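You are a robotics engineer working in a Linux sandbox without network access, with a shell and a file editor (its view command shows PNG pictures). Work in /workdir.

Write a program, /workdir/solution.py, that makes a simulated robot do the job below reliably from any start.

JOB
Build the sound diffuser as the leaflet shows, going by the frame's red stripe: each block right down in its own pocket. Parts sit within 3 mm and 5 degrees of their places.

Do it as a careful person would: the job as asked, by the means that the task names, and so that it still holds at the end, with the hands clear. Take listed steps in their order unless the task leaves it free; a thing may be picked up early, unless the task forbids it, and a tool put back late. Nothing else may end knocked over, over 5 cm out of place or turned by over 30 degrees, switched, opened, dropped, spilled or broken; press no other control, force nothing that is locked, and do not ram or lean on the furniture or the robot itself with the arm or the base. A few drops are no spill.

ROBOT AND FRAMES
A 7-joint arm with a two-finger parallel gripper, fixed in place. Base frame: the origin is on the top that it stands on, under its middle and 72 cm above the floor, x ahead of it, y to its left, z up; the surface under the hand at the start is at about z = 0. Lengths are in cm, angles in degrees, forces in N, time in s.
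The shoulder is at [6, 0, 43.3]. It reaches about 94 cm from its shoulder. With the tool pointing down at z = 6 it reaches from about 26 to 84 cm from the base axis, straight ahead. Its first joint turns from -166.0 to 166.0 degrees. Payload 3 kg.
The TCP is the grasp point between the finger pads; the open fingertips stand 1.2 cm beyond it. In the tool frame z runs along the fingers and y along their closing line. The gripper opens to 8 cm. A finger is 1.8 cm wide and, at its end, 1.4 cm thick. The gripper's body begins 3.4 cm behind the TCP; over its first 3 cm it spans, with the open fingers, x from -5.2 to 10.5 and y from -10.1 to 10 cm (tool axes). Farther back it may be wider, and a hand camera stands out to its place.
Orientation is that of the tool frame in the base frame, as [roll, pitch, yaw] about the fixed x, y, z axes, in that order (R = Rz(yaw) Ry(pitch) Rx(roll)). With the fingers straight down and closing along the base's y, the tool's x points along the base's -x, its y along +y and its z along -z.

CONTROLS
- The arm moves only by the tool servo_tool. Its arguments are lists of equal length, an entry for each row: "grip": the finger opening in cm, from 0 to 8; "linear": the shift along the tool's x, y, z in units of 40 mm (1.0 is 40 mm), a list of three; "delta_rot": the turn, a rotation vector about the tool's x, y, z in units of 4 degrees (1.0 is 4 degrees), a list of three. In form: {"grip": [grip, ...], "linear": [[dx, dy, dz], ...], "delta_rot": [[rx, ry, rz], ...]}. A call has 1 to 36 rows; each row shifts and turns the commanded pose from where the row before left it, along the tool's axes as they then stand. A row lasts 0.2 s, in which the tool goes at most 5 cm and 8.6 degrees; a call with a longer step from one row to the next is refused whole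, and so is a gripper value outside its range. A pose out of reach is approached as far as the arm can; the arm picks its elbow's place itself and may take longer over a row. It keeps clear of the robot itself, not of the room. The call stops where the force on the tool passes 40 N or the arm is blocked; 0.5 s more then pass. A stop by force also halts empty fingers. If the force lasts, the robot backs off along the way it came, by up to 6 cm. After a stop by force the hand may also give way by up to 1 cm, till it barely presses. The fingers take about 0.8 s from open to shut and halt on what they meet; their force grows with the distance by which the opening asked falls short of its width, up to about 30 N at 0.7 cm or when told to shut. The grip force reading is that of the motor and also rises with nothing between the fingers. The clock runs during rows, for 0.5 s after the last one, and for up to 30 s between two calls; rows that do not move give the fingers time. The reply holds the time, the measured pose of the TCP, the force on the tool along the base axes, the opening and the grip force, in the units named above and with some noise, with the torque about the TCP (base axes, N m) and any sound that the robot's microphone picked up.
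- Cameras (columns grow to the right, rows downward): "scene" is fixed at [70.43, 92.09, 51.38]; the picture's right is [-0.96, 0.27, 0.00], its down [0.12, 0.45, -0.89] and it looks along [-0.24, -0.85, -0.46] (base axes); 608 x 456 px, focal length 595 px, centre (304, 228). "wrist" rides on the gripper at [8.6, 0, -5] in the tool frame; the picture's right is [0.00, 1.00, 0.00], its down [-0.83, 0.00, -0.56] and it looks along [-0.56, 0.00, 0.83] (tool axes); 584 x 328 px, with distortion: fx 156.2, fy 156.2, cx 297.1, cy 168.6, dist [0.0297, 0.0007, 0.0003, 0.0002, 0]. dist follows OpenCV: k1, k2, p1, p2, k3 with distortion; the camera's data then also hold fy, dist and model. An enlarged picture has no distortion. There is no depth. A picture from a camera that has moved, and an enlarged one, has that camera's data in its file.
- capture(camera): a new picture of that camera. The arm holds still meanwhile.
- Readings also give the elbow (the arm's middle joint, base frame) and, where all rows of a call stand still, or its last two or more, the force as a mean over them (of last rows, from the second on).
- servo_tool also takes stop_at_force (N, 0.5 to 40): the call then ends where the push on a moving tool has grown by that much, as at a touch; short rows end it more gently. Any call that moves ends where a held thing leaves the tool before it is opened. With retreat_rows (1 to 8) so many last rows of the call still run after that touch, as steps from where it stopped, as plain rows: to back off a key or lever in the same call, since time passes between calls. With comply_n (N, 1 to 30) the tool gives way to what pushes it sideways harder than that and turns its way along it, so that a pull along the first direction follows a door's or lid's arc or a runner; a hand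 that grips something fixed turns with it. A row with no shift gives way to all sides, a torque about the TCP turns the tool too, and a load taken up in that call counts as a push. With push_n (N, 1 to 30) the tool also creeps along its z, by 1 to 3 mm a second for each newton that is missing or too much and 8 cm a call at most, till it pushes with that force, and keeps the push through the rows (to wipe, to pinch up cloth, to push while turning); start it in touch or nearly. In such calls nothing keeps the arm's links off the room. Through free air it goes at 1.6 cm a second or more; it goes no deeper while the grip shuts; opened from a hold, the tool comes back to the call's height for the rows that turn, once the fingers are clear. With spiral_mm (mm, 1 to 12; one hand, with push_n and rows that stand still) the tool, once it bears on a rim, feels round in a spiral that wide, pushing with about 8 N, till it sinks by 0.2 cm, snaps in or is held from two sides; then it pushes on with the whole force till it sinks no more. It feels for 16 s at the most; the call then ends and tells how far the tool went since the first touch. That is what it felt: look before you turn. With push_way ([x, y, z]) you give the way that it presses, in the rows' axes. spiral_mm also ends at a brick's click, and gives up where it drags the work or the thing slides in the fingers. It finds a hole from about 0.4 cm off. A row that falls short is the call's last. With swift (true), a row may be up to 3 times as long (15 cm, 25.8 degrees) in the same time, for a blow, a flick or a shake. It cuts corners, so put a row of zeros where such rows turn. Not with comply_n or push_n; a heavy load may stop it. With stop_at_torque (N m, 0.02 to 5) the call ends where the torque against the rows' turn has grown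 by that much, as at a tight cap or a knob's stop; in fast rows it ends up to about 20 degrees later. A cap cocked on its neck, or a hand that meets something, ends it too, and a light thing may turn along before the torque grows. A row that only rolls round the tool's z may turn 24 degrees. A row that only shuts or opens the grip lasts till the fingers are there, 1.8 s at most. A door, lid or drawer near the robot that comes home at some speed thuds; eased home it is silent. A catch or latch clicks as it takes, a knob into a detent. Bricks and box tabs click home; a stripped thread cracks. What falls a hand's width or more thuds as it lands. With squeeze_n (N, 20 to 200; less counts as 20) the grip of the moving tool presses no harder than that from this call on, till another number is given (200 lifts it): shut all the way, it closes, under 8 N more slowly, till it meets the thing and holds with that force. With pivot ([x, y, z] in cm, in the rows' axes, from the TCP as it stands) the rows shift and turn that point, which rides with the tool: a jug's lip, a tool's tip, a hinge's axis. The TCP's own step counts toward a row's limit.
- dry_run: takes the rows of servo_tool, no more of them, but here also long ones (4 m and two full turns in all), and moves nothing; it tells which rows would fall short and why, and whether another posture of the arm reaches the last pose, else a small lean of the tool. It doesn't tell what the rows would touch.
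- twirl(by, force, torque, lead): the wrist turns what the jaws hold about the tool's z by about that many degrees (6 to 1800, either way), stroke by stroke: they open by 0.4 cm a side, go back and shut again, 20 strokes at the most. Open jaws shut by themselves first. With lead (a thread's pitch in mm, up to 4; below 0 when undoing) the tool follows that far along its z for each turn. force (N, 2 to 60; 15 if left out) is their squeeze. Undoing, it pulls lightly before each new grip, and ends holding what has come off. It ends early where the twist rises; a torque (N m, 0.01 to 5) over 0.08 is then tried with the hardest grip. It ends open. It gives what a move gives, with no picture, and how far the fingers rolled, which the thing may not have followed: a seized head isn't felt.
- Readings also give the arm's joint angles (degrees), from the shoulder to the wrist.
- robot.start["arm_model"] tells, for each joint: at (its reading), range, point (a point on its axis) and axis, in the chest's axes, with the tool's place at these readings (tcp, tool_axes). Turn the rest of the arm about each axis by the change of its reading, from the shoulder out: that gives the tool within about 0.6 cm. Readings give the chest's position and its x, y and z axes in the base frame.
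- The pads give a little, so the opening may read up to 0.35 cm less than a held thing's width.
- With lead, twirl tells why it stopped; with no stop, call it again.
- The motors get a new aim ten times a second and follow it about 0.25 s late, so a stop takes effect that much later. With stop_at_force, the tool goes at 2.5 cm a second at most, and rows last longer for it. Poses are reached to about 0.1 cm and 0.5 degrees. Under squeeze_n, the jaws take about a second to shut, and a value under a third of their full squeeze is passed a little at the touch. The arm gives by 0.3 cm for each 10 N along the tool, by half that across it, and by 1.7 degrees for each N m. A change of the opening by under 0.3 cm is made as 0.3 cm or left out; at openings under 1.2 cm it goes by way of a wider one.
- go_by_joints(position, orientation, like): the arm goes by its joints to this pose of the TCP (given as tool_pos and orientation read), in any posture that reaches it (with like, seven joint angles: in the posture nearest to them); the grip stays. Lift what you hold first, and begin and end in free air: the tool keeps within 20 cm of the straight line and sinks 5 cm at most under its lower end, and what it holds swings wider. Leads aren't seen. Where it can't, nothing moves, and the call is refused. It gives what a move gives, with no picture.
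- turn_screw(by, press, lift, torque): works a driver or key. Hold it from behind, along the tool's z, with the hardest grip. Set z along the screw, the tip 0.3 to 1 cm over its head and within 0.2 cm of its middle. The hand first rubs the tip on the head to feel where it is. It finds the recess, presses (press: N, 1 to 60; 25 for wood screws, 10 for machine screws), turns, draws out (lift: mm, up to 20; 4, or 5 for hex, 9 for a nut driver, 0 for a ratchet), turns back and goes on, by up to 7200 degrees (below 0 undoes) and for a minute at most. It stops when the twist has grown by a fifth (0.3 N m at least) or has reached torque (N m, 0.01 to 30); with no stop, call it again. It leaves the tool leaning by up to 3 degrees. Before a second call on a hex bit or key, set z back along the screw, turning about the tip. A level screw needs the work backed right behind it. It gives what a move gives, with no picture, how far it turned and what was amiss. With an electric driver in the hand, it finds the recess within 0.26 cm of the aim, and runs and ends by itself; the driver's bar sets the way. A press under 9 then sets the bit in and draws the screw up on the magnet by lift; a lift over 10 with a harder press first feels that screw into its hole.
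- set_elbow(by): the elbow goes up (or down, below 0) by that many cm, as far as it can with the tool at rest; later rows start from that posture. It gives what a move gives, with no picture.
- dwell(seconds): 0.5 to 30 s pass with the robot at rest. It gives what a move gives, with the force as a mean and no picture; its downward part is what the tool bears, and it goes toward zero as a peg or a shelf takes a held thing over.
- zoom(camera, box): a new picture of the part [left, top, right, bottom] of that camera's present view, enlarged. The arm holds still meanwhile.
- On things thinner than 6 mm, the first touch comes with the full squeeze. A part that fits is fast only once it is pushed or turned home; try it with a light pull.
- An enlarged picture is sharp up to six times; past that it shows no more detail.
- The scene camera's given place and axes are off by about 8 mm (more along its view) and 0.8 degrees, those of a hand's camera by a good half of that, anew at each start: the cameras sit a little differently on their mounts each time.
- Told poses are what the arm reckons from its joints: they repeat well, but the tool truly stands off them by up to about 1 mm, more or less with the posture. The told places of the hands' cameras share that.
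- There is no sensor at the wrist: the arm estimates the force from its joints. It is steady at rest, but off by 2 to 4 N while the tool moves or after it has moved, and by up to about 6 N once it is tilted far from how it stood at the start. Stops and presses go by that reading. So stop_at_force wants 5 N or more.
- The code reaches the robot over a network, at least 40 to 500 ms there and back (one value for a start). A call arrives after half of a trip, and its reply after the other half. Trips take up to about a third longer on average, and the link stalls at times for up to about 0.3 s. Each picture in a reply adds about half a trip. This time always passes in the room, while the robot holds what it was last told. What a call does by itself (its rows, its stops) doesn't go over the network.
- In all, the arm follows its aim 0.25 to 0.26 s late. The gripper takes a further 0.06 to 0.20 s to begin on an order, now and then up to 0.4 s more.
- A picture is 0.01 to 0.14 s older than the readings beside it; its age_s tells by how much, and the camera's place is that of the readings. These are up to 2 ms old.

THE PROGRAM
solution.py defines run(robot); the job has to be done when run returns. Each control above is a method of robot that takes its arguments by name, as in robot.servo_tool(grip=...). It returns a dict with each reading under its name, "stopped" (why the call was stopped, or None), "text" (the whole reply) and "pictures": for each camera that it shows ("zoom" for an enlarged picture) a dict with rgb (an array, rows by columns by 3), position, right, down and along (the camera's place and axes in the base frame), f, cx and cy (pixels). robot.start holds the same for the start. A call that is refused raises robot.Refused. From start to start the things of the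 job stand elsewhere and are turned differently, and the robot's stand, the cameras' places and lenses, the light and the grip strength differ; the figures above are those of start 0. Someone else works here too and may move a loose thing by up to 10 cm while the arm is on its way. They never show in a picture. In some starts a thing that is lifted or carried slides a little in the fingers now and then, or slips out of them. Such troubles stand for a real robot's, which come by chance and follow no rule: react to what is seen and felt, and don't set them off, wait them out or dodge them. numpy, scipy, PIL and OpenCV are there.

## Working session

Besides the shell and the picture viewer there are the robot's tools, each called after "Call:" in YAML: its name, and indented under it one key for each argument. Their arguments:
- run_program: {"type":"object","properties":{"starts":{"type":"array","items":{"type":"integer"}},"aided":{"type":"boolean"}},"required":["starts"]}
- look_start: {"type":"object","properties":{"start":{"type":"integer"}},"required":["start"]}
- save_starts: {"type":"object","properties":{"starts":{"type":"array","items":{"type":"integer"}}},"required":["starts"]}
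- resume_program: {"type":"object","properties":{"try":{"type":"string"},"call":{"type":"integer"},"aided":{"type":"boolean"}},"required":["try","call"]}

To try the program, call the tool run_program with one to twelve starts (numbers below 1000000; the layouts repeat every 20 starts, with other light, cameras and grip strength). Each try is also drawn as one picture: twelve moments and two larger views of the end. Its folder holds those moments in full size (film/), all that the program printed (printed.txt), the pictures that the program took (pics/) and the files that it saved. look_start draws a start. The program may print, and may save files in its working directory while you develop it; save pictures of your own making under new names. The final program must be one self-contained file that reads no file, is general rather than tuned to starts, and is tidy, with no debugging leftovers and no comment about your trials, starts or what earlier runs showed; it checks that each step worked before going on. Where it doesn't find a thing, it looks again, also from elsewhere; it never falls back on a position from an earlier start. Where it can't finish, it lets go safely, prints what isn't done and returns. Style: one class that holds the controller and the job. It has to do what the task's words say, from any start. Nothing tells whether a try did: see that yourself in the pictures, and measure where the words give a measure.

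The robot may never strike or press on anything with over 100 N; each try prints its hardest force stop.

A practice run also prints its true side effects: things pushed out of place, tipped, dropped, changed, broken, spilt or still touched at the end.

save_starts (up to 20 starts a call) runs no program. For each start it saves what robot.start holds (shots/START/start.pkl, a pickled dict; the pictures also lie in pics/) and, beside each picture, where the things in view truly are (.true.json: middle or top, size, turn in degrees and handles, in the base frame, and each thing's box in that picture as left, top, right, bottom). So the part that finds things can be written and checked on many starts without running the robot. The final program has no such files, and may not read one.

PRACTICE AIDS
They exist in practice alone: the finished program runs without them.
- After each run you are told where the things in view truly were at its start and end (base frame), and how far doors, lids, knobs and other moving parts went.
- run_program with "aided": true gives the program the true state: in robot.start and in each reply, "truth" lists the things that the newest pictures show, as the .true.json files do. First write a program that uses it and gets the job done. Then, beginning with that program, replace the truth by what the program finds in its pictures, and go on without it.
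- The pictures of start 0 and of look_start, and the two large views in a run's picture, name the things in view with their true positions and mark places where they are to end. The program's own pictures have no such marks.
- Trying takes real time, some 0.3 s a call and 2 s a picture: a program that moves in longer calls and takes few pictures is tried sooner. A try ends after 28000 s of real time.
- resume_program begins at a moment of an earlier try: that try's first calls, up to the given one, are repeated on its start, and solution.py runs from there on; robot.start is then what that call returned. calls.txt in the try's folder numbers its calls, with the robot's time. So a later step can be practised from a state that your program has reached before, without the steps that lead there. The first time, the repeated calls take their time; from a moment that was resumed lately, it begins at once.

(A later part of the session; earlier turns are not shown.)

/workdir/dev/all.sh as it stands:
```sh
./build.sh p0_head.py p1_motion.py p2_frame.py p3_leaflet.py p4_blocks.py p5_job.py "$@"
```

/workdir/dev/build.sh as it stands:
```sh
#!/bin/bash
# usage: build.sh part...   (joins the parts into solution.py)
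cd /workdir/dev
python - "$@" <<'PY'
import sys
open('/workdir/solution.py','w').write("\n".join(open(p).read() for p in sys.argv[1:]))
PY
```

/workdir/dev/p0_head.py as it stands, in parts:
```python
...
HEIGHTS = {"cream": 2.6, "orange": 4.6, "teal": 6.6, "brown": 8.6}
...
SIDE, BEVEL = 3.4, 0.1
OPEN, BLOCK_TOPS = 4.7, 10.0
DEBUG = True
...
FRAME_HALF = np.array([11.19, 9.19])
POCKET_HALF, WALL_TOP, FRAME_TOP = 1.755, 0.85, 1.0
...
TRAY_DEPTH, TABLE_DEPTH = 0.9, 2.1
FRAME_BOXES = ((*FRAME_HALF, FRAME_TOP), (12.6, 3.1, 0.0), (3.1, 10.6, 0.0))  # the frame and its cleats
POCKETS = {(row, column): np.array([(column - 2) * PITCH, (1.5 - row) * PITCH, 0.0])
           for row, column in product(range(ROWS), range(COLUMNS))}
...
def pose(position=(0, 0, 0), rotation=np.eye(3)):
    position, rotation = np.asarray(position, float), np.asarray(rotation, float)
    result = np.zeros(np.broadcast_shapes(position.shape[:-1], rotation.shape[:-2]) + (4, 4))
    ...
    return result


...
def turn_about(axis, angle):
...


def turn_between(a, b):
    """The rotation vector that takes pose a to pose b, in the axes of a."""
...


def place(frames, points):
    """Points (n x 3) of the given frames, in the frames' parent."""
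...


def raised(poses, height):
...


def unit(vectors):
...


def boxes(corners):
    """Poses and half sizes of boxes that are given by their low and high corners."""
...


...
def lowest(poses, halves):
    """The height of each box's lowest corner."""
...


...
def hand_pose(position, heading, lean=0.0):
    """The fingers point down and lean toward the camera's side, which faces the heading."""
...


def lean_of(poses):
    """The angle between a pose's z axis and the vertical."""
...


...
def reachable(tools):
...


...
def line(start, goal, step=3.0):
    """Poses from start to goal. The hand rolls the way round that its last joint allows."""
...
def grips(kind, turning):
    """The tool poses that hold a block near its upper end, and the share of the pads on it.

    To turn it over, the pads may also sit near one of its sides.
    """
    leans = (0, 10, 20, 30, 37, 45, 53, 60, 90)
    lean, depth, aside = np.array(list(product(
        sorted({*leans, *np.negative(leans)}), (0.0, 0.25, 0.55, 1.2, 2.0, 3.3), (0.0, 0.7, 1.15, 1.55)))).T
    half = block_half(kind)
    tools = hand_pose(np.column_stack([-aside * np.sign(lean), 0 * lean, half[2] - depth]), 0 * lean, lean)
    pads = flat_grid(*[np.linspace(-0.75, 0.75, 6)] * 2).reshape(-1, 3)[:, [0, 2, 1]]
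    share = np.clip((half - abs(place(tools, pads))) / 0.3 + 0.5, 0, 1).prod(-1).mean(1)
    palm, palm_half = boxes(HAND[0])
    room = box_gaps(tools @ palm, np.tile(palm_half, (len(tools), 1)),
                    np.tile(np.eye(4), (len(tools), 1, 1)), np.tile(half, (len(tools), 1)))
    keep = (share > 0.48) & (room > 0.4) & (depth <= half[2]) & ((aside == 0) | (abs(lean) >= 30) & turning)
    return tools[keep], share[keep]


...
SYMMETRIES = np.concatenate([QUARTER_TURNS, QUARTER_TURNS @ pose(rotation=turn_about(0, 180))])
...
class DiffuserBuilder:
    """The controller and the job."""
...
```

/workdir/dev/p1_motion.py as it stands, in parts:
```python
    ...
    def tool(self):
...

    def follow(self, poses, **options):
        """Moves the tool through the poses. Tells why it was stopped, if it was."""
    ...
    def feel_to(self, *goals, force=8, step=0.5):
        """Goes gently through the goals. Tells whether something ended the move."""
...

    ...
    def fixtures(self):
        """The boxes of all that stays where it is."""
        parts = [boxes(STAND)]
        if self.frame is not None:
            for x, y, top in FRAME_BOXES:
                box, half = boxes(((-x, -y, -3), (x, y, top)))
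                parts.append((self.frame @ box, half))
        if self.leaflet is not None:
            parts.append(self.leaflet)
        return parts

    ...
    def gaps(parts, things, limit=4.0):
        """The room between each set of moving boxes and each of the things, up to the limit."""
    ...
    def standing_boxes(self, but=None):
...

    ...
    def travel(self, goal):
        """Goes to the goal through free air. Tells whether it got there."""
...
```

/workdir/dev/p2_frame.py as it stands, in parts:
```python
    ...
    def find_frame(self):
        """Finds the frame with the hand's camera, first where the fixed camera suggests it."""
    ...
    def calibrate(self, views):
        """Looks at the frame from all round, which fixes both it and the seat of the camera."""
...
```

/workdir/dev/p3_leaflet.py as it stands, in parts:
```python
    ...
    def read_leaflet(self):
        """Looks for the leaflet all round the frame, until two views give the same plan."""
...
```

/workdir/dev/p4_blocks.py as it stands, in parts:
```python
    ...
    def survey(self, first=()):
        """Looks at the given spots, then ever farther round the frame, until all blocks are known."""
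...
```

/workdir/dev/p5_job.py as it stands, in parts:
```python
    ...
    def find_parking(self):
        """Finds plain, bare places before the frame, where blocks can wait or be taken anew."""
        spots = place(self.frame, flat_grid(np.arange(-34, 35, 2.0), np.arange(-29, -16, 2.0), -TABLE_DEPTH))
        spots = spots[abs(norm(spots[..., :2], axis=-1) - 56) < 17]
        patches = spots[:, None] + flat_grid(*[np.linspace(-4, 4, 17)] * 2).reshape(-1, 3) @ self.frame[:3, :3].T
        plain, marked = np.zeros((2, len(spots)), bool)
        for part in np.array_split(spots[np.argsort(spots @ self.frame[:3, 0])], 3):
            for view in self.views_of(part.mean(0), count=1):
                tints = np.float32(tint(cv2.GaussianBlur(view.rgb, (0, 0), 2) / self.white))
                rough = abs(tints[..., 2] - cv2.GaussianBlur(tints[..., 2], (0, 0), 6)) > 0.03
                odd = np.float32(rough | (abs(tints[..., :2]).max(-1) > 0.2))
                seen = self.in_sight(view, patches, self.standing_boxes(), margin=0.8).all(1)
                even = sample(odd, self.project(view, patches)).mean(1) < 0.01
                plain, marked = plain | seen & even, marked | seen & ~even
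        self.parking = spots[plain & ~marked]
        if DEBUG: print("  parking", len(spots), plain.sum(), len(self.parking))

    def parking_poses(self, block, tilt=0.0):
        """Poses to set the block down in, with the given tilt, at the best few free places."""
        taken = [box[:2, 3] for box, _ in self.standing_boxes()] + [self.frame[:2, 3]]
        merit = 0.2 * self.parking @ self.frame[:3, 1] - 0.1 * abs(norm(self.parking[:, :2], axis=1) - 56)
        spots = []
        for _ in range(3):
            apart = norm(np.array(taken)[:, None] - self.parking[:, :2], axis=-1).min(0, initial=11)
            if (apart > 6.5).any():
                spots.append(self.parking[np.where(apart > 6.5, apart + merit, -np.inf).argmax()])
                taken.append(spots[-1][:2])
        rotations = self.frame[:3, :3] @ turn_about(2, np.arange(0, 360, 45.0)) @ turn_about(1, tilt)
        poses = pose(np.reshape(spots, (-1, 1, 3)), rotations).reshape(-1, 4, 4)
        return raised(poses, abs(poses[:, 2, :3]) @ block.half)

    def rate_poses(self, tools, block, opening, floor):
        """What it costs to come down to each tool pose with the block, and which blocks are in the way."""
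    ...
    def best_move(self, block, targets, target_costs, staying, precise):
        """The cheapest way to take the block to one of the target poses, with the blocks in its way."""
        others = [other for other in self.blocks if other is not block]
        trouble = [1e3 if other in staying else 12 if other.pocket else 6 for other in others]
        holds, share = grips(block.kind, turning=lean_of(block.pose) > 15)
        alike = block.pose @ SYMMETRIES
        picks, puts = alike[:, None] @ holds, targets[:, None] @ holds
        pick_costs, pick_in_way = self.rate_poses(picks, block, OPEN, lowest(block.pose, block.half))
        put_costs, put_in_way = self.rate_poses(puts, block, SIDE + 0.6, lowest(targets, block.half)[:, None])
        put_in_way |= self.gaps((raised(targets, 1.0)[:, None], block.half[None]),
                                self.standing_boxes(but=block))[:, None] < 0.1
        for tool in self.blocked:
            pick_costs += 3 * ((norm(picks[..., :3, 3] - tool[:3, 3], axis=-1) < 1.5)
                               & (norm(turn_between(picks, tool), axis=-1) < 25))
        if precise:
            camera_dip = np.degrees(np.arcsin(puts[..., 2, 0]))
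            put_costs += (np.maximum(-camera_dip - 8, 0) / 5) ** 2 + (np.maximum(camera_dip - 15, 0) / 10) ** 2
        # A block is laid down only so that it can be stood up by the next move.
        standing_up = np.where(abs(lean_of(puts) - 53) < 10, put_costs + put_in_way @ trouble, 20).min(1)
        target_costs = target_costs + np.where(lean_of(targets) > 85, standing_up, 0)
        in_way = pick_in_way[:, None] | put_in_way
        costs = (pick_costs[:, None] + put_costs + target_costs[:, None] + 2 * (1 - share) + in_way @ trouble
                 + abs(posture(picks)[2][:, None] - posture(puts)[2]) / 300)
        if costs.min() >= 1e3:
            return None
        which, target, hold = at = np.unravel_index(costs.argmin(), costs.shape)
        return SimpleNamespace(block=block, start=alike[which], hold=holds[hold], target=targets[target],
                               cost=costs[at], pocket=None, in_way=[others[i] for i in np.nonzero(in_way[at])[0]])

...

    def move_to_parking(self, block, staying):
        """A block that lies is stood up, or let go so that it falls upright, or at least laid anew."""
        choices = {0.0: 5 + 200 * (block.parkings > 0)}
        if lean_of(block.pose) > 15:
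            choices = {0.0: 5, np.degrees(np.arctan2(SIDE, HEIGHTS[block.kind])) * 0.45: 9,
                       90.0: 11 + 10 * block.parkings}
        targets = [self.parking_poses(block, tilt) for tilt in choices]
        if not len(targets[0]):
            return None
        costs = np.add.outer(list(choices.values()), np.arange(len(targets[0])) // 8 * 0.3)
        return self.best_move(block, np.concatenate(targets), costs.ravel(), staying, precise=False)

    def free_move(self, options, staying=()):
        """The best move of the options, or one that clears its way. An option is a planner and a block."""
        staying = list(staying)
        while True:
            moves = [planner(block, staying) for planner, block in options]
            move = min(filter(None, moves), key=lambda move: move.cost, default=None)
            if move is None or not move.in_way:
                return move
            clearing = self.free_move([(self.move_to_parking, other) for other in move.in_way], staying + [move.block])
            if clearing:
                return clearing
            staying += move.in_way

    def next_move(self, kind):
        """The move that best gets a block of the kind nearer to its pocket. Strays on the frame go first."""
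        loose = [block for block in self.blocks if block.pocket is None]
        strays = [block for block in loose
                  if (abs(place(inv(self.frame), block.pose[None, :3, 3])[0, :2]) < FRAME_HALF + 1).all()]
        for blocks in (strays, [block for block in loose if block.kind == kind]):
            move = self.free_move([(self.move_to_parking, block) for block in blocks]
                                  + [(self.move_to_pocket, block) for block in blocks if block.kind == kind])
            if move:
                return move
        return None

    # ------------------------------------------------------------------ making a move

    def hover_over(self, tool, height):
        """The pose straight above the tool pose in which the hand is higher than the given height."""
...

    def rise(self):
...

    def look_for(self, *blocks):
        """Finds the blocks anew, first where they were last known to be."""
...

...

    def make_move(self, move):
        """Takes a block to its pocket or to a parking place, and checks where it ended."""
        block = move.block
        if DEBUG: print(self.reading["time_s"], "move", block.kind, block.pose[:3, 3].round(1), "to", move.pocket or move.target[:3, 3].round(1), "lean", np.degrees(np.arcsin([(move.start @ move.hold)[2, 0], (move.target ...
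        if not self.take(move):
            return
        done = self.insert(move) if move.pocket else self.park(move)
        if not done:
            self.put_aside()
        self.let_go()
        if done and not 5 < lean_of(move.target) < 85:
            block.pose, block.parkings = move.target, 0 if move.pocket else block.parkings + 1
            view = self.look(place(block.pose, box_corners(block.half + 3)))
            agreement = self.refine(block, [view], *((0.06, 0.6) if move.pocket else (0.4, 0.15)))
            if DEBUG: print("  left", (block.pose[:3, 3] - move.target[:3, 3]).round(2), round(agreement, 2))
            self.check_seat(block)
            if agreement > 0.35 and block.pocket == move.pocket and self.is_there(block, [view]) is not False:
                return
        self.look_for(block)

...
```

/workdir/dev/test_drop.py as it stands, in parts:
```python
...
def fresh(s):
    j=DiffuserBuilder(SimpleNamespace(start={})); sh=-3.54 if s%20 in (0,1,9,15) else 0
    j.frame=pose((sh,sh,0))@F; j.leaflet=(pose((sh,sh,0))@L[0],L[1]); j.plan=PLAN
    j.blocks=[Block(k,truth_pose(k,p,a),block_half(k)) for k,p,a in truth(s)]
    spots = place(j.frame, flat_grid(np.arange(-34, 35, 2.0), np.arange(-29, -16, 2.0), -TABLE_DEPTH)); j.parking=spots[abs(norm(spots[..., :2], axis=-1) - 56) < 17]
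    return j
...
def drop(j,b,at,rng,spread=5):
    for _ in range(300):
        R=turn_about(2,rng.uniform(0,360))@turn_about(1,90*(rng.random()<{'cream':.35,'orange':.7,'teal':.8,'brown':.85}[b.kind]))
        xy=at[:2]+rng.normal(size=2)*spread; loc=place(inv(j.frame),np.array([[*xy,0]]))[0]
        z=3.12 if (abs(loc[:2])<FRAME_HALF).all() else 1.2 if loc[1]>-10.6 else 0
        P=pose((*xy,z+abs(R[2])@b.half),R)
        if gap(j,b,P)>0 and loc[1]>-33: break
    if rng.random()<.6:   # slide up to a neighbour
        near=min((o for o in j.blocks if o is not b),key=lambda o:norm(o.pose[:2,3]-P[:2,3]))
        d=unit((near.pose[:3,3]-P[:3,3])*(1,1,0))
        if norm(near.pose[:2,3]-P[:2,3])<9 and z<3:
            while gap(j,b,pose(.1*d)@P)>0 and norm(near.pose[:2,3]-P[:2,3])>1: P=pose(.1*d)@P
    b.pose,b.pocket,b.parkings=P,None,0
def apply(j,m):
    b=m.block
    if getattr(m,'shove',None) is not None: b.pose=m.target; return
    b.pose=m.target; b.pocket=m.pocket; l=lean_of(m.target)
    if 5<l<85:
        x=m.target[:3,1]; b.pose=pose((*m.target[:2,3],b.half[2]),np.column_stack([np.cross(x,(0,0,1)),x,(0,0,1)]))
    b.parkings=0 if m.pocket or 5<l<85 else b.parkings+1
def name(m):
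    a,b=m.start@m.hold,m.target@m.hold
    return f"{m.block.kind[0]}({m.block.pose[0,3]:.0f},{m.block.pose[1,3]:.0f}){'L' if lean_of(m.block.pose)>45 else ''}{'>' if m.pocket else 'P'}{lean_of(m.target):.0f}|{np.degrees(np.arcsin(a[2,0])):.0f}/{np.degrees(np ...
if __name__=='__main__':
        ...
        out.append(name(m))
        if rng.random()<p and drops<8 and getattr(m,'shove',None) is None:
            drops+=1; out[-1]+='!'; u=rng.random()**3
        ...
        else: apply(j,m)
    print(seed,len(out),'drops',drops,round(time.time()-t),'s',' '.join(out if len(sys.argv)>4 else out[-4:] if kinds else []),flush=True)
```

View /workdir/dev/z.png

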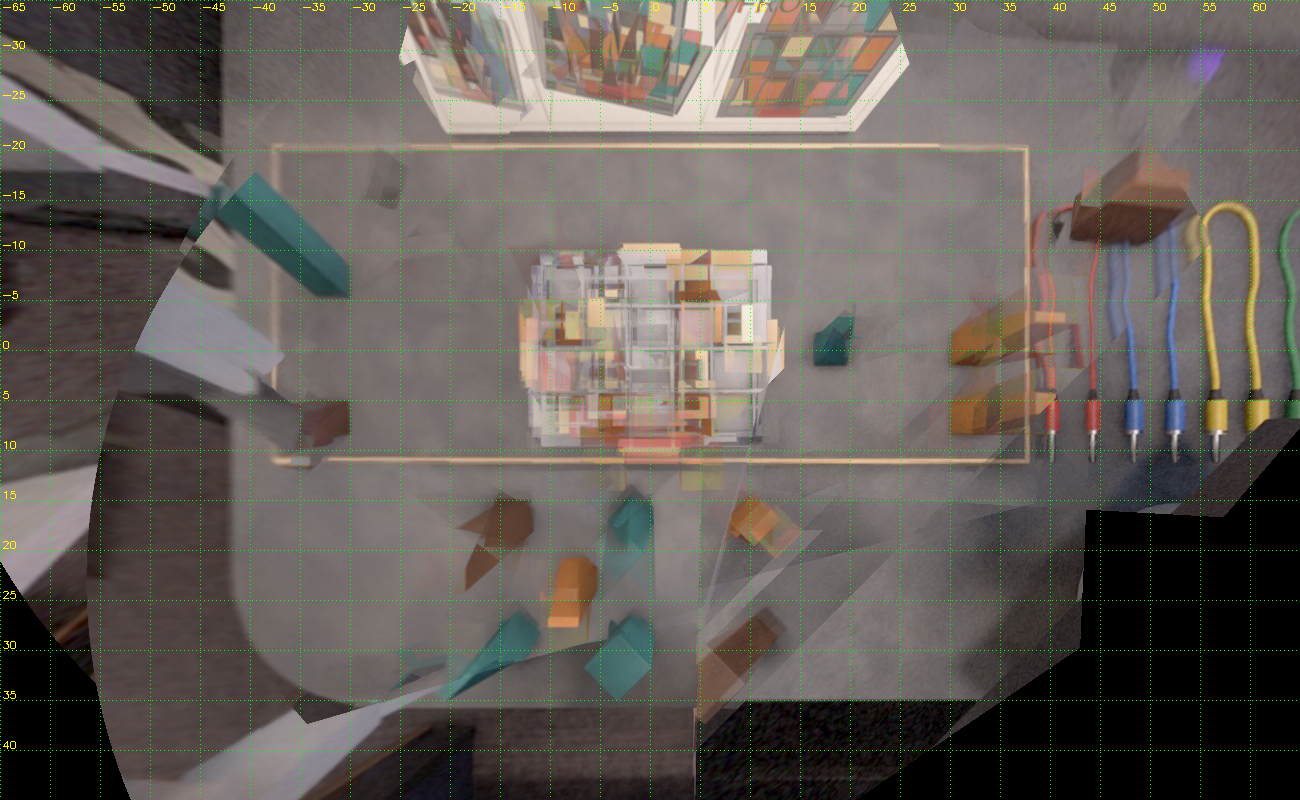

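```bash
cd /workdir/dev; python - <<'E'
s=open('p0_head.py').read()
s=s.replace('''FRAME_BOXES = ((*FRAME_HALF, FRAME_TOP), (12.6, 3.1, 0.0), (3.1, 10.6, 0.0))  # the frame and its cleats
''','''# The frame, its two pairs of cleats and its tray, as (low, high) corners.
FRAME_BOXES = (((*-FRAME_HALF, -3), (*FRAME_HALF, FRAME_TOP)), ((-12.6, -3.1, -3), (12.6, 3.1, 0)),
               ((-3.1, -10.6, -3), (3.1, 10.6, 0)), ((-38, -11.3, -3), (38, 20.6, -TRAY_DEPTH)))
''')
s=s.replace("leans = (0, 10, 20, 30, 37, 45, 53, 60, 90)","leans = (0, 10, 20, 30, 37, 45, 53, 60, 75, 90)")
open('p0_head.py','w').write(s)
s=open('p1_motion.py').read()
s=s.replace('''            for x, y, top in FRAME_BOXES:
                box, half = boxes(((-x, -y, -3), (x, y, top)))
                parts.append((self.frame @ box, half))
''','''            poses, halves = boxes(FRAME_BOXES)
            parts += zip(self.frame @ poses, halves)
''')
open('p1_motion.py','w').write(s)

s=open('p5_job.py').read()
s=s.replace("np.arange(-29, -16, 2.0)","np.arange(-25, -16, 2.0)").replace("- 56) < 17]","- 57) < 18]")
s=s.replace('''        """Finds plain, bare places before the frame, where blocks can wait or be taken anew."""''','''        """Finds places where blocks can wait: bare ones before the frame, and where blocks stand now."""''')
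s=s.replace('''        self.parking = spots[plain & ~marked]
''','''        feet = [block.pose[:3, 3] - (0, 0, block.half[2]) for block in self.blocks if lean_of(block.pose) < 1]
        self.parking = np.array([*spots[plain & ~marked], *(foot for foot in feet if norm(foot[:2]) < 75)])
''')
a=s.index("    def parking_poses(self, block"); b=s.index("        rotations = self.frame[:3, :3] @ turn_about(2, np.arange(0, 360, 45.0))")
s=s[:a]+'''    def parking_poses(self, block, tilt=0.0, avoid=()):
        """Poses to set the block down in, with the given tilt, at the best few free places."""
        taken = [box[:2, 3] for box, _ in self.standing_boxes()] + [self.frame[:2, 3]]
        before_frame = place(inv(self.frame), self.parking)[:, 1]
        merit = -0.15 * abs(before_frame + 17) - 0.1 * abs(norm(self.parking[:, :2], axis=1) - 56)
        for other in avoid:
            merit += 0.5 * np.minimum(norm(self.parking - other.pose[:3, 3], axis=1), 20)
        spots = []
        for _ in range(3):
            apart = norm(np.array(taken)[:, None] - self.parking[:, :2], axis=-1).min(0, initial=10)
            if (apart > 6.5).any():
                spots.append(self.parking[np.where(apart > 6.5, apart + merit, -np.inf).argmax()])
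                taken.append(spots[-1][:2])
'''+s[b:]
a=s.index("    def move_to_parking(self"); b=s.index("    def free_move(")
s=s[:a]+'''    def move_to_parking(self, block, staying):
        """A block that lies is stood up, or let go so that it falls upright, or at least laid anew."""
        tilt_costs = {0.0: 5 + 200 * (block.parkings > 0)}
        if lean_of(block.pose) > 15:
            tipping = np.degrees(np.arctan2(SIDE, HEIGHTS[block.kind]))
            tilt_costs = {0.0: 5, 0.35 * tipping: 8, 0.7 * tipping: 10, 90.0: 11 + 10 * block.parkings}
        targets = [self.parking_poses(block, tilt, staying) for tilt in tilt_costs]
        costs = np.add.outer(list(tilt_costs.values()), np.arange(len(targets[0])) // 8 * 0.3).ravel()
        move = self.best_move(block, np.concatenate(targets), costs, staying, precise=False) if len(costs) else None
        return move or self.move_by_push(block, staying)

    def move_by_push(self, block, staying):
        """A push with the shut fingers that slides a low block to where they can grip it."""
        floor = lowest(block.pose, block.half)
        if block.pose[2, 3] - floor > 2.2:
            return None
        others = [other for other in self.blocks if other is not block]
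        trouble = [1e3 if other in staying else 12 if other.pocket else 6 for other in others]
        holds = grips(block.kind, turning=True)[0]
        best = None
        for axis, length in product(np.vstack([block.pose[:3, :3].T, -block.pose[:3, :3].T]), (3.0, 6.0, 9.0)):
            if abs(axis[2]) > 0.7:
                continue
            way = unit(axis * (1, 1, 0))
            slide = pose(np.outer(np.linspace(0, length, 5), way))
            end = slide[-1] @ block.pose
            behind = block.pose[:3, 3] - way * (abs(way @ block.pose[:3, :3]) @ block.half + 1.5)
            rolls = np.degrees(np.arctan2(way[1], way[0])) + np.array([0, 180])
            tools = np.concatenate([hand_pose((*behind[:2], floor + height), rolls) for height in (2.0, 3.4)])
            costs, in_way = self.rate_poses(slide @ tools[:, None], block, 0.0, floor)
            room = self.gaps((raised(slide @ block.pose, 0.3)[:, None], block.half[None]),
                             self.standing_boxes(but=block) + self.fixtures()).min(0)
            in_way = in_way.any(1) | (room[:len(others)] < -0.3)
            grip_costs, grip_in_way = self.rate_poses((end @ SYMMETRIES)[:, None] @ holds, block, OPEN, floor)
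            costs = (20 + costs.max(1) + in_way @ trouble + length / 3 + self.mishaps(tools)
                     + min((grip_costs + grip_in_way @ trouble).min(), 100))
            index = costs.argmin()
            if room[len(others):].min() > -0.3 and costs[index] < (best.cost if best else 1e3):
                best = SimpleNamespace(block=block, start=tools[index], hold=None, target=end, cost=costs[index],
                                       pocket=None, in_way=[others[i] for i in np.nonzero(in_way[index])[0]])
        return best

    def mishaps(self, tools):
        """The added cost of tool poses that are like those from which a move went wrong."""
        return sum(3 * ((norm(tools[..., :3, 3] - tool[:3, 3], axis=-1) < 1.5)
                        & (norm(turn_between(tools, tool), axis=-1) < 25)) for tool in self.blocked)

'''+s[b:]
a=s.index("        for tool in self.blocked:\n            pick_costs"); b=s.index("        if precise:")
s=s[:a]+"        pick_costs += self.mishaps(picks)\n"+s[b:]
s=s.replace('''    def make_move(self, move):''','''    def push(self, move):
        """Comes down beside the block with the fingers shut, and slides it along."""
        self.blocked.append(move.start)
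        self.opening = 0.0
        if self.travel(self.hover_over(move.start, BLOCK_TOPS + 2)) and not self.feel_to(move.start):
            shift = move.target[:3, 3] - move.block.pose[:3, 3]
            self.feel_to(pose(shift + 0.5 * unit(shift)) @ move.start, force=10)
            self.feel_to(pose(-0.6 * unit(shift)) @ self.tool)
        self.rise()
        self.look_for(move.block)

    def make_move(self, move):''')
s=s.replace('''        if DEBUG: print(self.reading["time_s"], "move"''','''        if move.hold is None:
            if DEBUG: print(self.reading["time_s"], "move by push", block.kind, block.pose[:3, 3].round(1), move.target[:3, 3].round(1), move.cost.round(1))
            self.push(move)
            return
        if DEBUG: print(self.reading["time_s"], "move"''')
open('p5_job.py','w').write(s)
s=open('test_drop.py').read()
s=s.replace("np.arange(-29, -16, 2.0), -TABLE_DEPTH)); j.parking=spots[abs(norm(spots[..., :2], axis=-1) - 56) < 17]","np.arange(-25, -16, 2.0), -TABLE_DEPTH)); j.parking=np.array([*spots[abs(norm(spots[..., :2], axis=-1) - 57) < 18],*[b.pose[:3,3]-(0,0,b.half[2]) for b in j.blocks if lean_of(b.pose)<1 and norm(b.pose[:2,3])<75]])")
s=s.replace("if getattr(m,'shove',None) is not None: b.pose=m.target; return","if m.hold is None: b.pose=m.target; j.blocked.append(m.start); return").replace("getattr(m,'shove',None) is None","m.hold is not None")
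s=s.replace("def name(m):\n","def name(m):\n    if m.hold is None: return f'PUSH{m.block.kind[0]}{m.block.pose[:2,3].round()}{m.target[:2,3].round()}:{m.cost:.0f}'\n")
s=s.replace("1.2 if loc[1]>-10.6 else 0","1.22 if -11.3<loc[1]<20.6 and abs(loc[0])<38 else 0").replace("and loc[1]>-33: break","and loc[1]>-35 and loc[0]>-42: break")
s=s.replace("' '.join(out if len(sys.argv)>4 else out[-4:] if kinds else [])","sum('PUSH' in o for o in out),'pushes',' '.join(out if len(sys.argv)>4 else out[-6:] if kinds else [])")
open('test_drop.py','w').write(s)
E
./all.sh rec.py;  export OMP_NUM_THREADS=1; (timeout 550 python test_drop.py 0 12 0.25  > /tmp/a.txt 2>&1 &  timeout 550 python test_drop.py 12 24 0.25  >/tmp/b.txt 2>&1; wait); cat /tmp/a.txt /tmp/b.txt
```

```text
0 35 drops 8 50 s 0 pushes t(81,33)P0|-20/-20:6.4 t(46,32)>0|-0/-0:1.2 b(68,44)>0|0/-0:0.0 b(39,25)>0|-0/0:0.2 b(34,-14)>0|10/10:0.6 STUCK
1 40 drops 8 55 s 0 pushes 
2 36 drops 8 44 s 0 pushes 
3 40 drops 8 43 s 0 pushes 
4 43 drops 7 53 s 0 pushes 
5 70 drops 8 113 s 0 pushes t(67,21)P0|-0/0:5.1 t(46,33)>0|-0/0:0.1 t(67,21)P0|0/-0:5.1 t(46,33)>0|0/-0:0.1 t(67,21)P0|-0/0:5.1 t(46,33)>0|-0/0:0.1
6 36 drops 8 43 s 0 pushes t(39,26)>0|-0/-0:1.2 b(53,40)>0|-0/-0:0.0 b(40,-13)>0|0/-0:0.4 b(74,46)P0|-20/-20:6.9 b(53,40)>0|-0/-0:0.1 STUCK
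7 70 drops 8 108 s 0 pushes t(56,15)P0|-0/0:5.1 t(58,44)>0|0/-0:0.1 t(56,15)P0|-0/0:5.1 t(58,44)>0|0/-0:0.1 t(56,15)P0|-0/0:5.1 t(58,44)>0|0/-0:0.1
12 38 drops 7 39 s 0 pushes 
13 37 drops 8 34 s 0 pushes 
14 36 drops 6 48 s 0 pushes t(42,40)>0|-0/-0:1.0 b(53,40)>0|-0/-0:0.0 b(55,50)>0|-0/-0:0.0 b(29,27)>0|10/10:0.6 b(74,46)P0|-20/-20:6.9! STUCK
15 24 drops 5 34 s 0 pushes o(37,-12)LP13|-15/62:13.8 o(29,27)>0|10/10:1.8! b(39,25)P0|-0/-0:205.2 o(34,19)LP0|53/-37:8.7 o(26,-2)>0|20/20:2.9 STUCK
16 40 drops 8 50 s 0 pushes 
17 40 drops 8 58 s 0 pushes 
18 70 drops 8 163 s 0 pushes o(56,43)>0|-0/-0:0.0 o(50,21)P0|-0/-0:5.0 o(56,43)>0|-0/-0:0.0 o(50,21)P0|-0/-0:5.0 o(56,43)>0|-0/-0:0.0 o(50,21)P0|-0/-0:5.0
19 34 drops 8 38 s 0 pushes t(45,43)>0|-0/-0:0.1! t(68,13)>0|0/0:0.0! t(66,7)LP90|-0/-0:31.5 t(45,43)LP0|-30/60:8.7 t(46,33)>0|0/-0:0.1 STUCK
20 38 drops 8 54 s 0 pushes 
```

```bash
cd /workdir/dev; python show.py 0 6 14 15 19
```

```text
0 brown[74.7 44.9  2.9]L None
0 brown[74.7 44.9  2.9]L None
6 brown[79.  46.2  2.9]L None
6 brown[79.  46.2  2.9]L None
14 brown[76.2 43.6  2.9]L None
14 brown[76.2 43.6  2.9]L None
15 orange[20.1  6.1  1.7]L None
15 orange[20.1  6.1  1.7]L None
19 teal[85.3 37.1  4.5] None
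19 teal[85.3 37.1  4.5] None
```

View /workdir/dev/z.png

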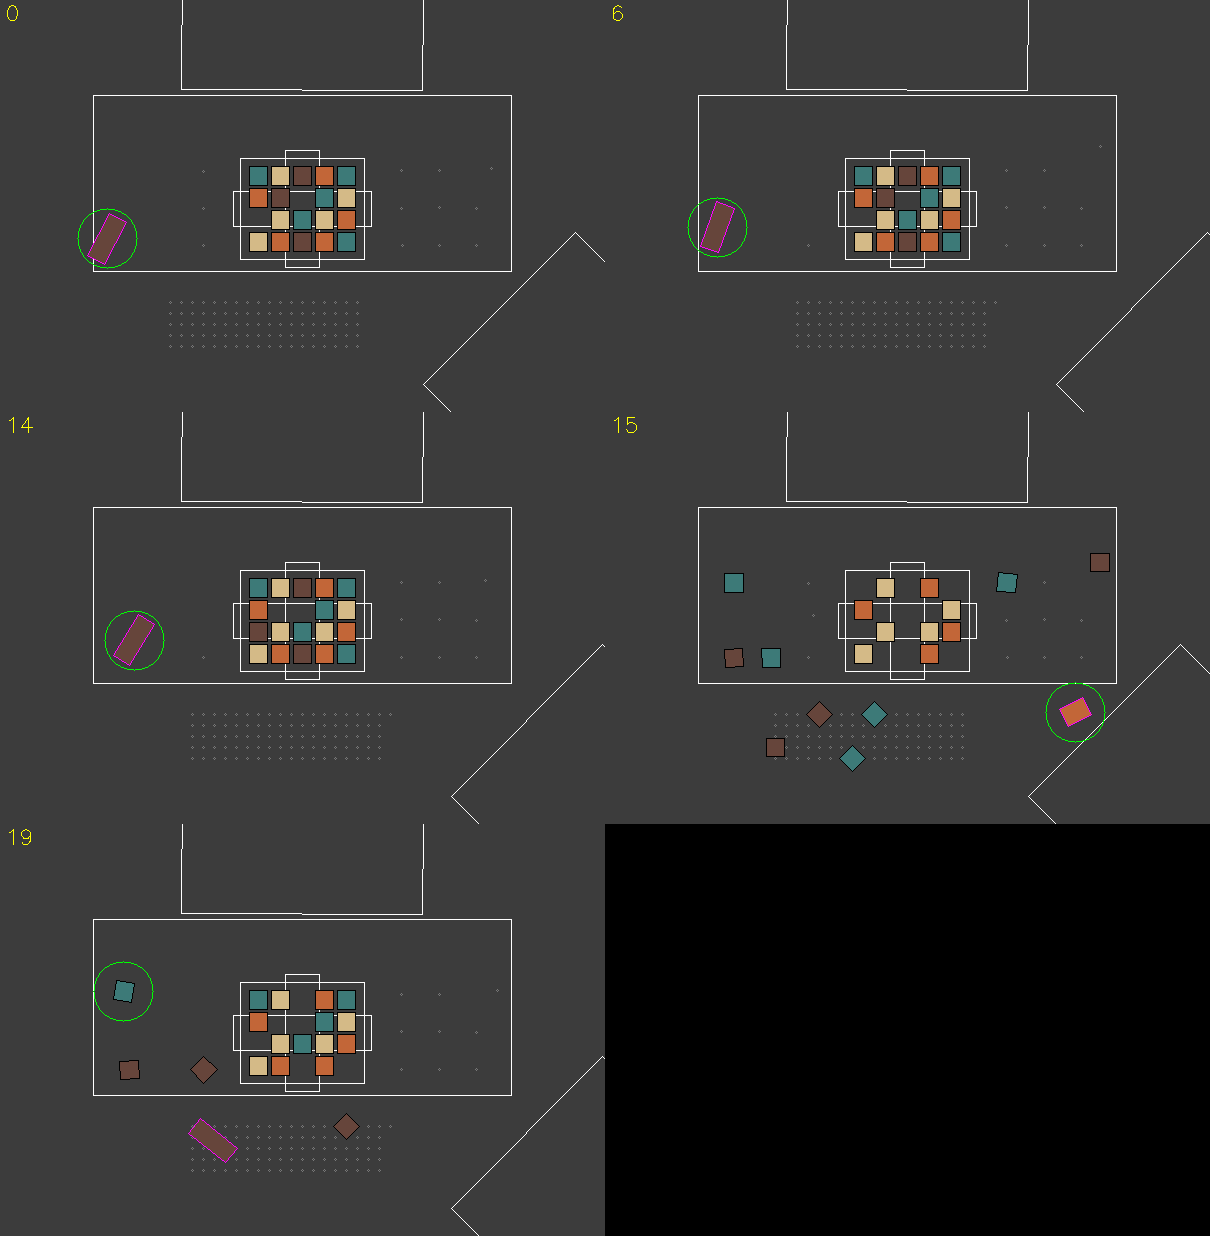

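```bash
cd /workdir/dev; cat > t_drag.py <<'E'


def _build(self):
    first_view = self.find_frame()
    self.read_leaflet()
    self.calibrate([first_view])
    self.survey()
    self.find_parking()
    block = min((b for b in self.blocks if b.kind == "brown"), key=lambda b: b.pose[1, 3])
    targets = self.parking_poses(block, 33.0)[:8]
    self.make_move(self.best_move(block, targets, np.zeros(8), [], False))
    for mode, lean, across in (("n", 0, 1), ("n", 45, 1), ("p", 45, 1), ("n", 0, 0), ("n", -45, 1), ("p", 0, 1), ("n", 25, 0)):
        block = min((b for b in self.blocks if b.kind == "brown"), key=lambda b: norm(b.pose[:3, 3] - targets[0, :3, 3]))
        before = block.pose.copy()
        way = unit(block.pose[:3, 2] * (1, 1, 0))
        if across:
            way = np.cross(way, (0, 0, 1))
        goal = place(self.frame, np.array([[0, -22, 0.0]]))[0] - block.pose[:3, 3]
        way = way * np.sign(way @ goal)
        top = 2 * block.pose[2, 3] - lowest(block.pose, block.half)
        bearing = np.degrees(np.arctan2(block.pose[1, 3], block.pose[0, 3] - 6))
        heading = bearing + (180 if lean <= 0 else 100)
        tool = hand_pose((*(block.pose[:2, 3] - 0.6 * way[:2]), top), heading, lean)
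        tool = tool @ pose((0.92 * np.sign(tool[2, 0]) * (lean != 0), 0, -1.2))
        self.opening = 0.0
        print("try", mode, lean, across, reachable(tool), self.travel(self.hover_over(tool, 12)))
        touched = self.feel_to(raised(tool, 1.0), raised(tool, -0.8), force=5, step=0.3)
        print("  touched", touched, (self.tool - tool)[:3, 3].round(2), self.reading["ft_force"])
        if mode == "n":
            why = self.follow(line(self.tool, pose(5 * way) @ self.tool, 0.5), push_n=8, push_way=(-self.tool[2, :3]).tolist())
        else:
            low = raised(self.tool, -0.2)
            why = self.follow(np.concatenate([[low] * 3, line(low, pose(5 * way) @ low, 0.5)]))
        print("  dragged", why, (self.tool - tool)[:3, 3].round(2), self.reading["ft_force"], self.reading["text"][:0])
        self.rise()
        self.look_for(block)
        block = self.blocks[-1]
        print("  RESULT", mode, lean, across, (block.pose - before)[:3, 3].round(2), ((block.pose - before)[:3, 3] @ way).round(2), lean_of(block.pose).round())


DiffuserBuilder.build = _build
E
./all.sh t_drag.py rec.py; export OMP_NUM_THREADS=1; (timeout 280 python test_drop.py 0 10 0  > /tmp/a.txt 2>&1 &  timeout 280 python test_drop.py 10 20 0  >/tmp/b.txt 2>&1; wait); cat /tmp/a.txt /tmp/b.txt
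```

```text
0 26 drops 0 17 s 0 pushes 
1 26 drops 0 19 s 0 pushes 
2 27 drops 0 19 s 0 pushes 
3 27 drops 0 17 s 0 pushes 
4 27 drops 0 18 s 0 pushes 
5 27 drops 0 18 s 0 pushes 
6 27 drops 0 19 s 0 pushes 
7 27 drops 0 20 s 0 pushes 
8 27 drops 0 19 s 0 pushes 
9 26 drops 0 21 s 0 pushes 
10 27 drops 0 17 s 0 pushes 
11 27 drops 0 17 s 0 pushes 
12 27 drops 0 18 s 0 pushes 
13 27 drops 0 17 s 0 pushes 
14 27 drops 0 18 s 0 pushes 
15 25 drops 0 18 s 0 pushes 
16 26 drops 0 17 s 0 pushes 
17 27 drops 0 20 s 0 pushes 
18 28 drops 0 26 s 0 pushes 
19 27 drops 0 20 s 0 pushes 
```

Call:
run_program:
  starts: [1]

```text
start 1: the program ran to its end; ended at 346 s after 129 calls; force stops 1, the hardest at 40 N; side effects: none; picture: runs/011_start1/film.png
truly, at the start (base frame, cm): teal diffuser block middle [75.8, 18.9, 4.5], turned -140.0 degrees; cream diffuser block middle [40.7, -6.5, 2.5], turned -133.0 degrees; brown diffuser block middle [66.2, 28.6, 5.5], turned -137.0 degrees; orange diffuser block middle [75.8, 28.6, 3.5], turned -130.0 degrees; teal diffuser block middle [66.2, 38.2, 4.5], turned -134.0 degrees; orange diffuser block middle [31.1, -6.5, 3.5], turned -138.0 degrees; brown diffuser block middle [35.9, -11.3, 5.5], turned -131.0 degrees; teal diffuser block middle [40.7, 3.1, 4.5], turned -135.0 degrees; cream diffuser block middle [31.1, 3.1, 2.5], turned -139.0 degrees; brown diffuser block middle [71.0, 43.0, 5.5], turned -132.0 degrees; cream diffuser block middle [71.0, 33.4, 2.5], turned -136.0 degrees; teal diffuser block middle [45.5, -1.7, 4.5], turned -140.0 degrees; cream diffuser block middle [35.9, 7.9, 2.5], turned -133.0 degrees; orange diffuser block middle [26.3, -1.7, 3.5], turned -137.0 degrees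; cream diffuser block middle [71.0, 23.8, 2.5], turned -130.0 degrees; orange diffuser block middle [61.4, 33.4, 3.5], turned -134.0 degrees
truly, at the end (base frame, cm): teal diffuser block middle [75.8, 18.9, 4.5], turned -140.0 degrees; cream diffuser block middle [40.7, -6.5, 2.5], turned -133.0 degrees; brown diffuser block middle [66.2, 28.6, 5.5], turned -137.0 degrees; orange diffuser block middle [75.8, 28.6, 3.5], turned -130.0 degrees; teal diffuser block middle [66.2, 38.2, 4.5], turned -134.0 degrees; orange diffuser block middle [31.1, -6.5, 3.5], turned -138.0 degrees; brown diffuser block middle [39.5, 29.9, 1.7], turned 32.0 degrees; teal diffuser block middle [40.7, 3.1, 4.5], turned -135.0 degrees; cream diffuser block middle [31.1, 3.1, 2.5], turned -139.0 degrees; brown diffuser block middle [71.0, 43.0, 5.5], turned -132.0 degrees; cream diffuser block middle [71.0, 33.4, 2.5], turned -136.0 degrees; teal diffuser block middle [45.5, -1.7, 4.5], turned -140.0 degrees; cream diffuser block middle [35.9, 7.9, 2.5], turned -133.0 degrees; orange diffuser block middle [26.3, -1.7, 3.5], turned -137.0 degrees; cream diffuser block middle [71.0, 23.8, 2.5], turned -130.0 degrees; orange diffuser block middle [61.4, 33.4, 3.5], turned -134.0 degrees
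1 moves, 0 slips, 0 inserts; The diffuser is built.
```

```bash
cd /workdir; grep -v elbow runs/011_start1/debug.txt | cut -c1-260; cp runs/010_start1/solution.py dev/last_good.py
```

```text
frame [53.26 15.45  1.18] 0.99
calibrated [53.298 15.923  2.218] -135.24 0.91 5 [ 0.5   0.32 -0.76] [-0.32 -0.08 -0.04]
white [200.      184.76172 170.98242]
  seed teal [ 73.         -20.           0.81795962] 0.31 1 0.6
  parking 90 90 102
91.9 move brown [ 35.8 -11.2   5.6] to [45.6 32.2  4.7] lean [30. -3.] cost 0.8
  refined [ 0.04 -0.02 -0.01] 0.93 []
  down False [ 0.05 -0.04  0.08] [ 0.3 -0.  -0.1]
  in hand [-0.03 -0.05 -0.07] [ 0.  -0.4 -0.2] [0.98 0.95 0.79]
  park True [-0.02  0.01 -0.14] [0.8, -1.5, 1.2]
  found brown 0.82 [45.22 30.01  1.86] 90.0 0.92
try n 0 1 True True
  touched True [ 0.04 -0.03 -0.06] [1.3, 0.7, 1.0]
  dragged None [-4.87 -0.02 -0.08] [2.1, 0.5, 8.6] 
  found brown 0.88 [40.34 29.99  1.84] 90.0 0.9
  RESULT n 0 1 [-4.88 -0.02 -0.02] 4.88 90.0
try n 45 1 True True
  touched True [ 0.    0.07 -0.1 ] [0.5, -1.6, 4.7]
  dragged None [-5.04 -0.02 -0.11] [2.4, -2.6, 8.1] 
  found brown 0.86 [35.99 29.93  1.81] 90.0 0.99
  RESULT n 45 1 [-4.35 -0.06 -0.04] 4.35 90.0
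try p 45 1 True True
  touched True [ 0.04 -0.02 -0.03] [1.9, -1.3, 4.7]
  dragged None [ 5.    0.11 -0.07] [-0.3, -1.9, 12.1] 
  found brown 0.87 [40.88 29.98  1.85] 90.0 0.94
  RESULT p 45 1 [4.89 0.05 0.04] 4.89 90.0
try n 0 0 True True
  touched True [ 0.   -0.03 -0.1 ] [0.7, 0.4, 0.0]
  dragged None [-0.05  4.91 -0.09] [0.6, -3.5, 8.6] 
  found brown 0.89 [40.97 34.42  1.85] 90.0 0.96
  RESULT n 0 0 [ 0.09  4.44 -0.  ] 4.43 90.0
try n -45 1 False True
  touched False [0.13 0.1  2.16] [0.4, 0.7, 0.5]
  dragged None [-0.09  0.09  2.04] [1.0, 1.1, 0.3] 
  found brown 0.89 [40.96 34.37  1.83] 90.0 0.88
  RESULT n -45 1 [-0.01 -0.05 -0.02] 0.01 90.0
try p 0 1 True True
  touched True [ 0.09  0.02 -0.06] [1.4, 0.1, 1.8]
  !! 112 servo_tool stopped in row 11: the force on the tool passed its limit at 40 N (the readings are from after the stop); the commanded pose is now the measured one [] [38.74, 34.27, 4.63] [38.4, 39.4, 4.0, 134.0, -21.9, 7.2, 18.6]
  dragged stopped in row 11: the force on the tool passed its limit at 40 N (the readings are from after the stop); the commanded pose is now the measured one [-2.89 -0.08 -0.06] [-0.6, 0.4, 0.0] 
  found brown 0.86 [39.25 34.7   1.82] 90.0 0.93
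  RESULT p 0 1 [-1.7   0.33 -0.01] 1.7 90.0
try n 25 0 True True
  touched True [ 0.08 -0.07 -0.05] [1.4, -0.2, 2.7]
  dragged None [ 0.3  -4.93 -0.04] [-0.5, 2.9, 7.6] 
  found brown 0.89 [39.4  29.93  1.84] 90.0 0.94
  RESULT n 25 0 [ 0.15 -4.77  0.02] 4.77 90.0
The diffuser is built.
```

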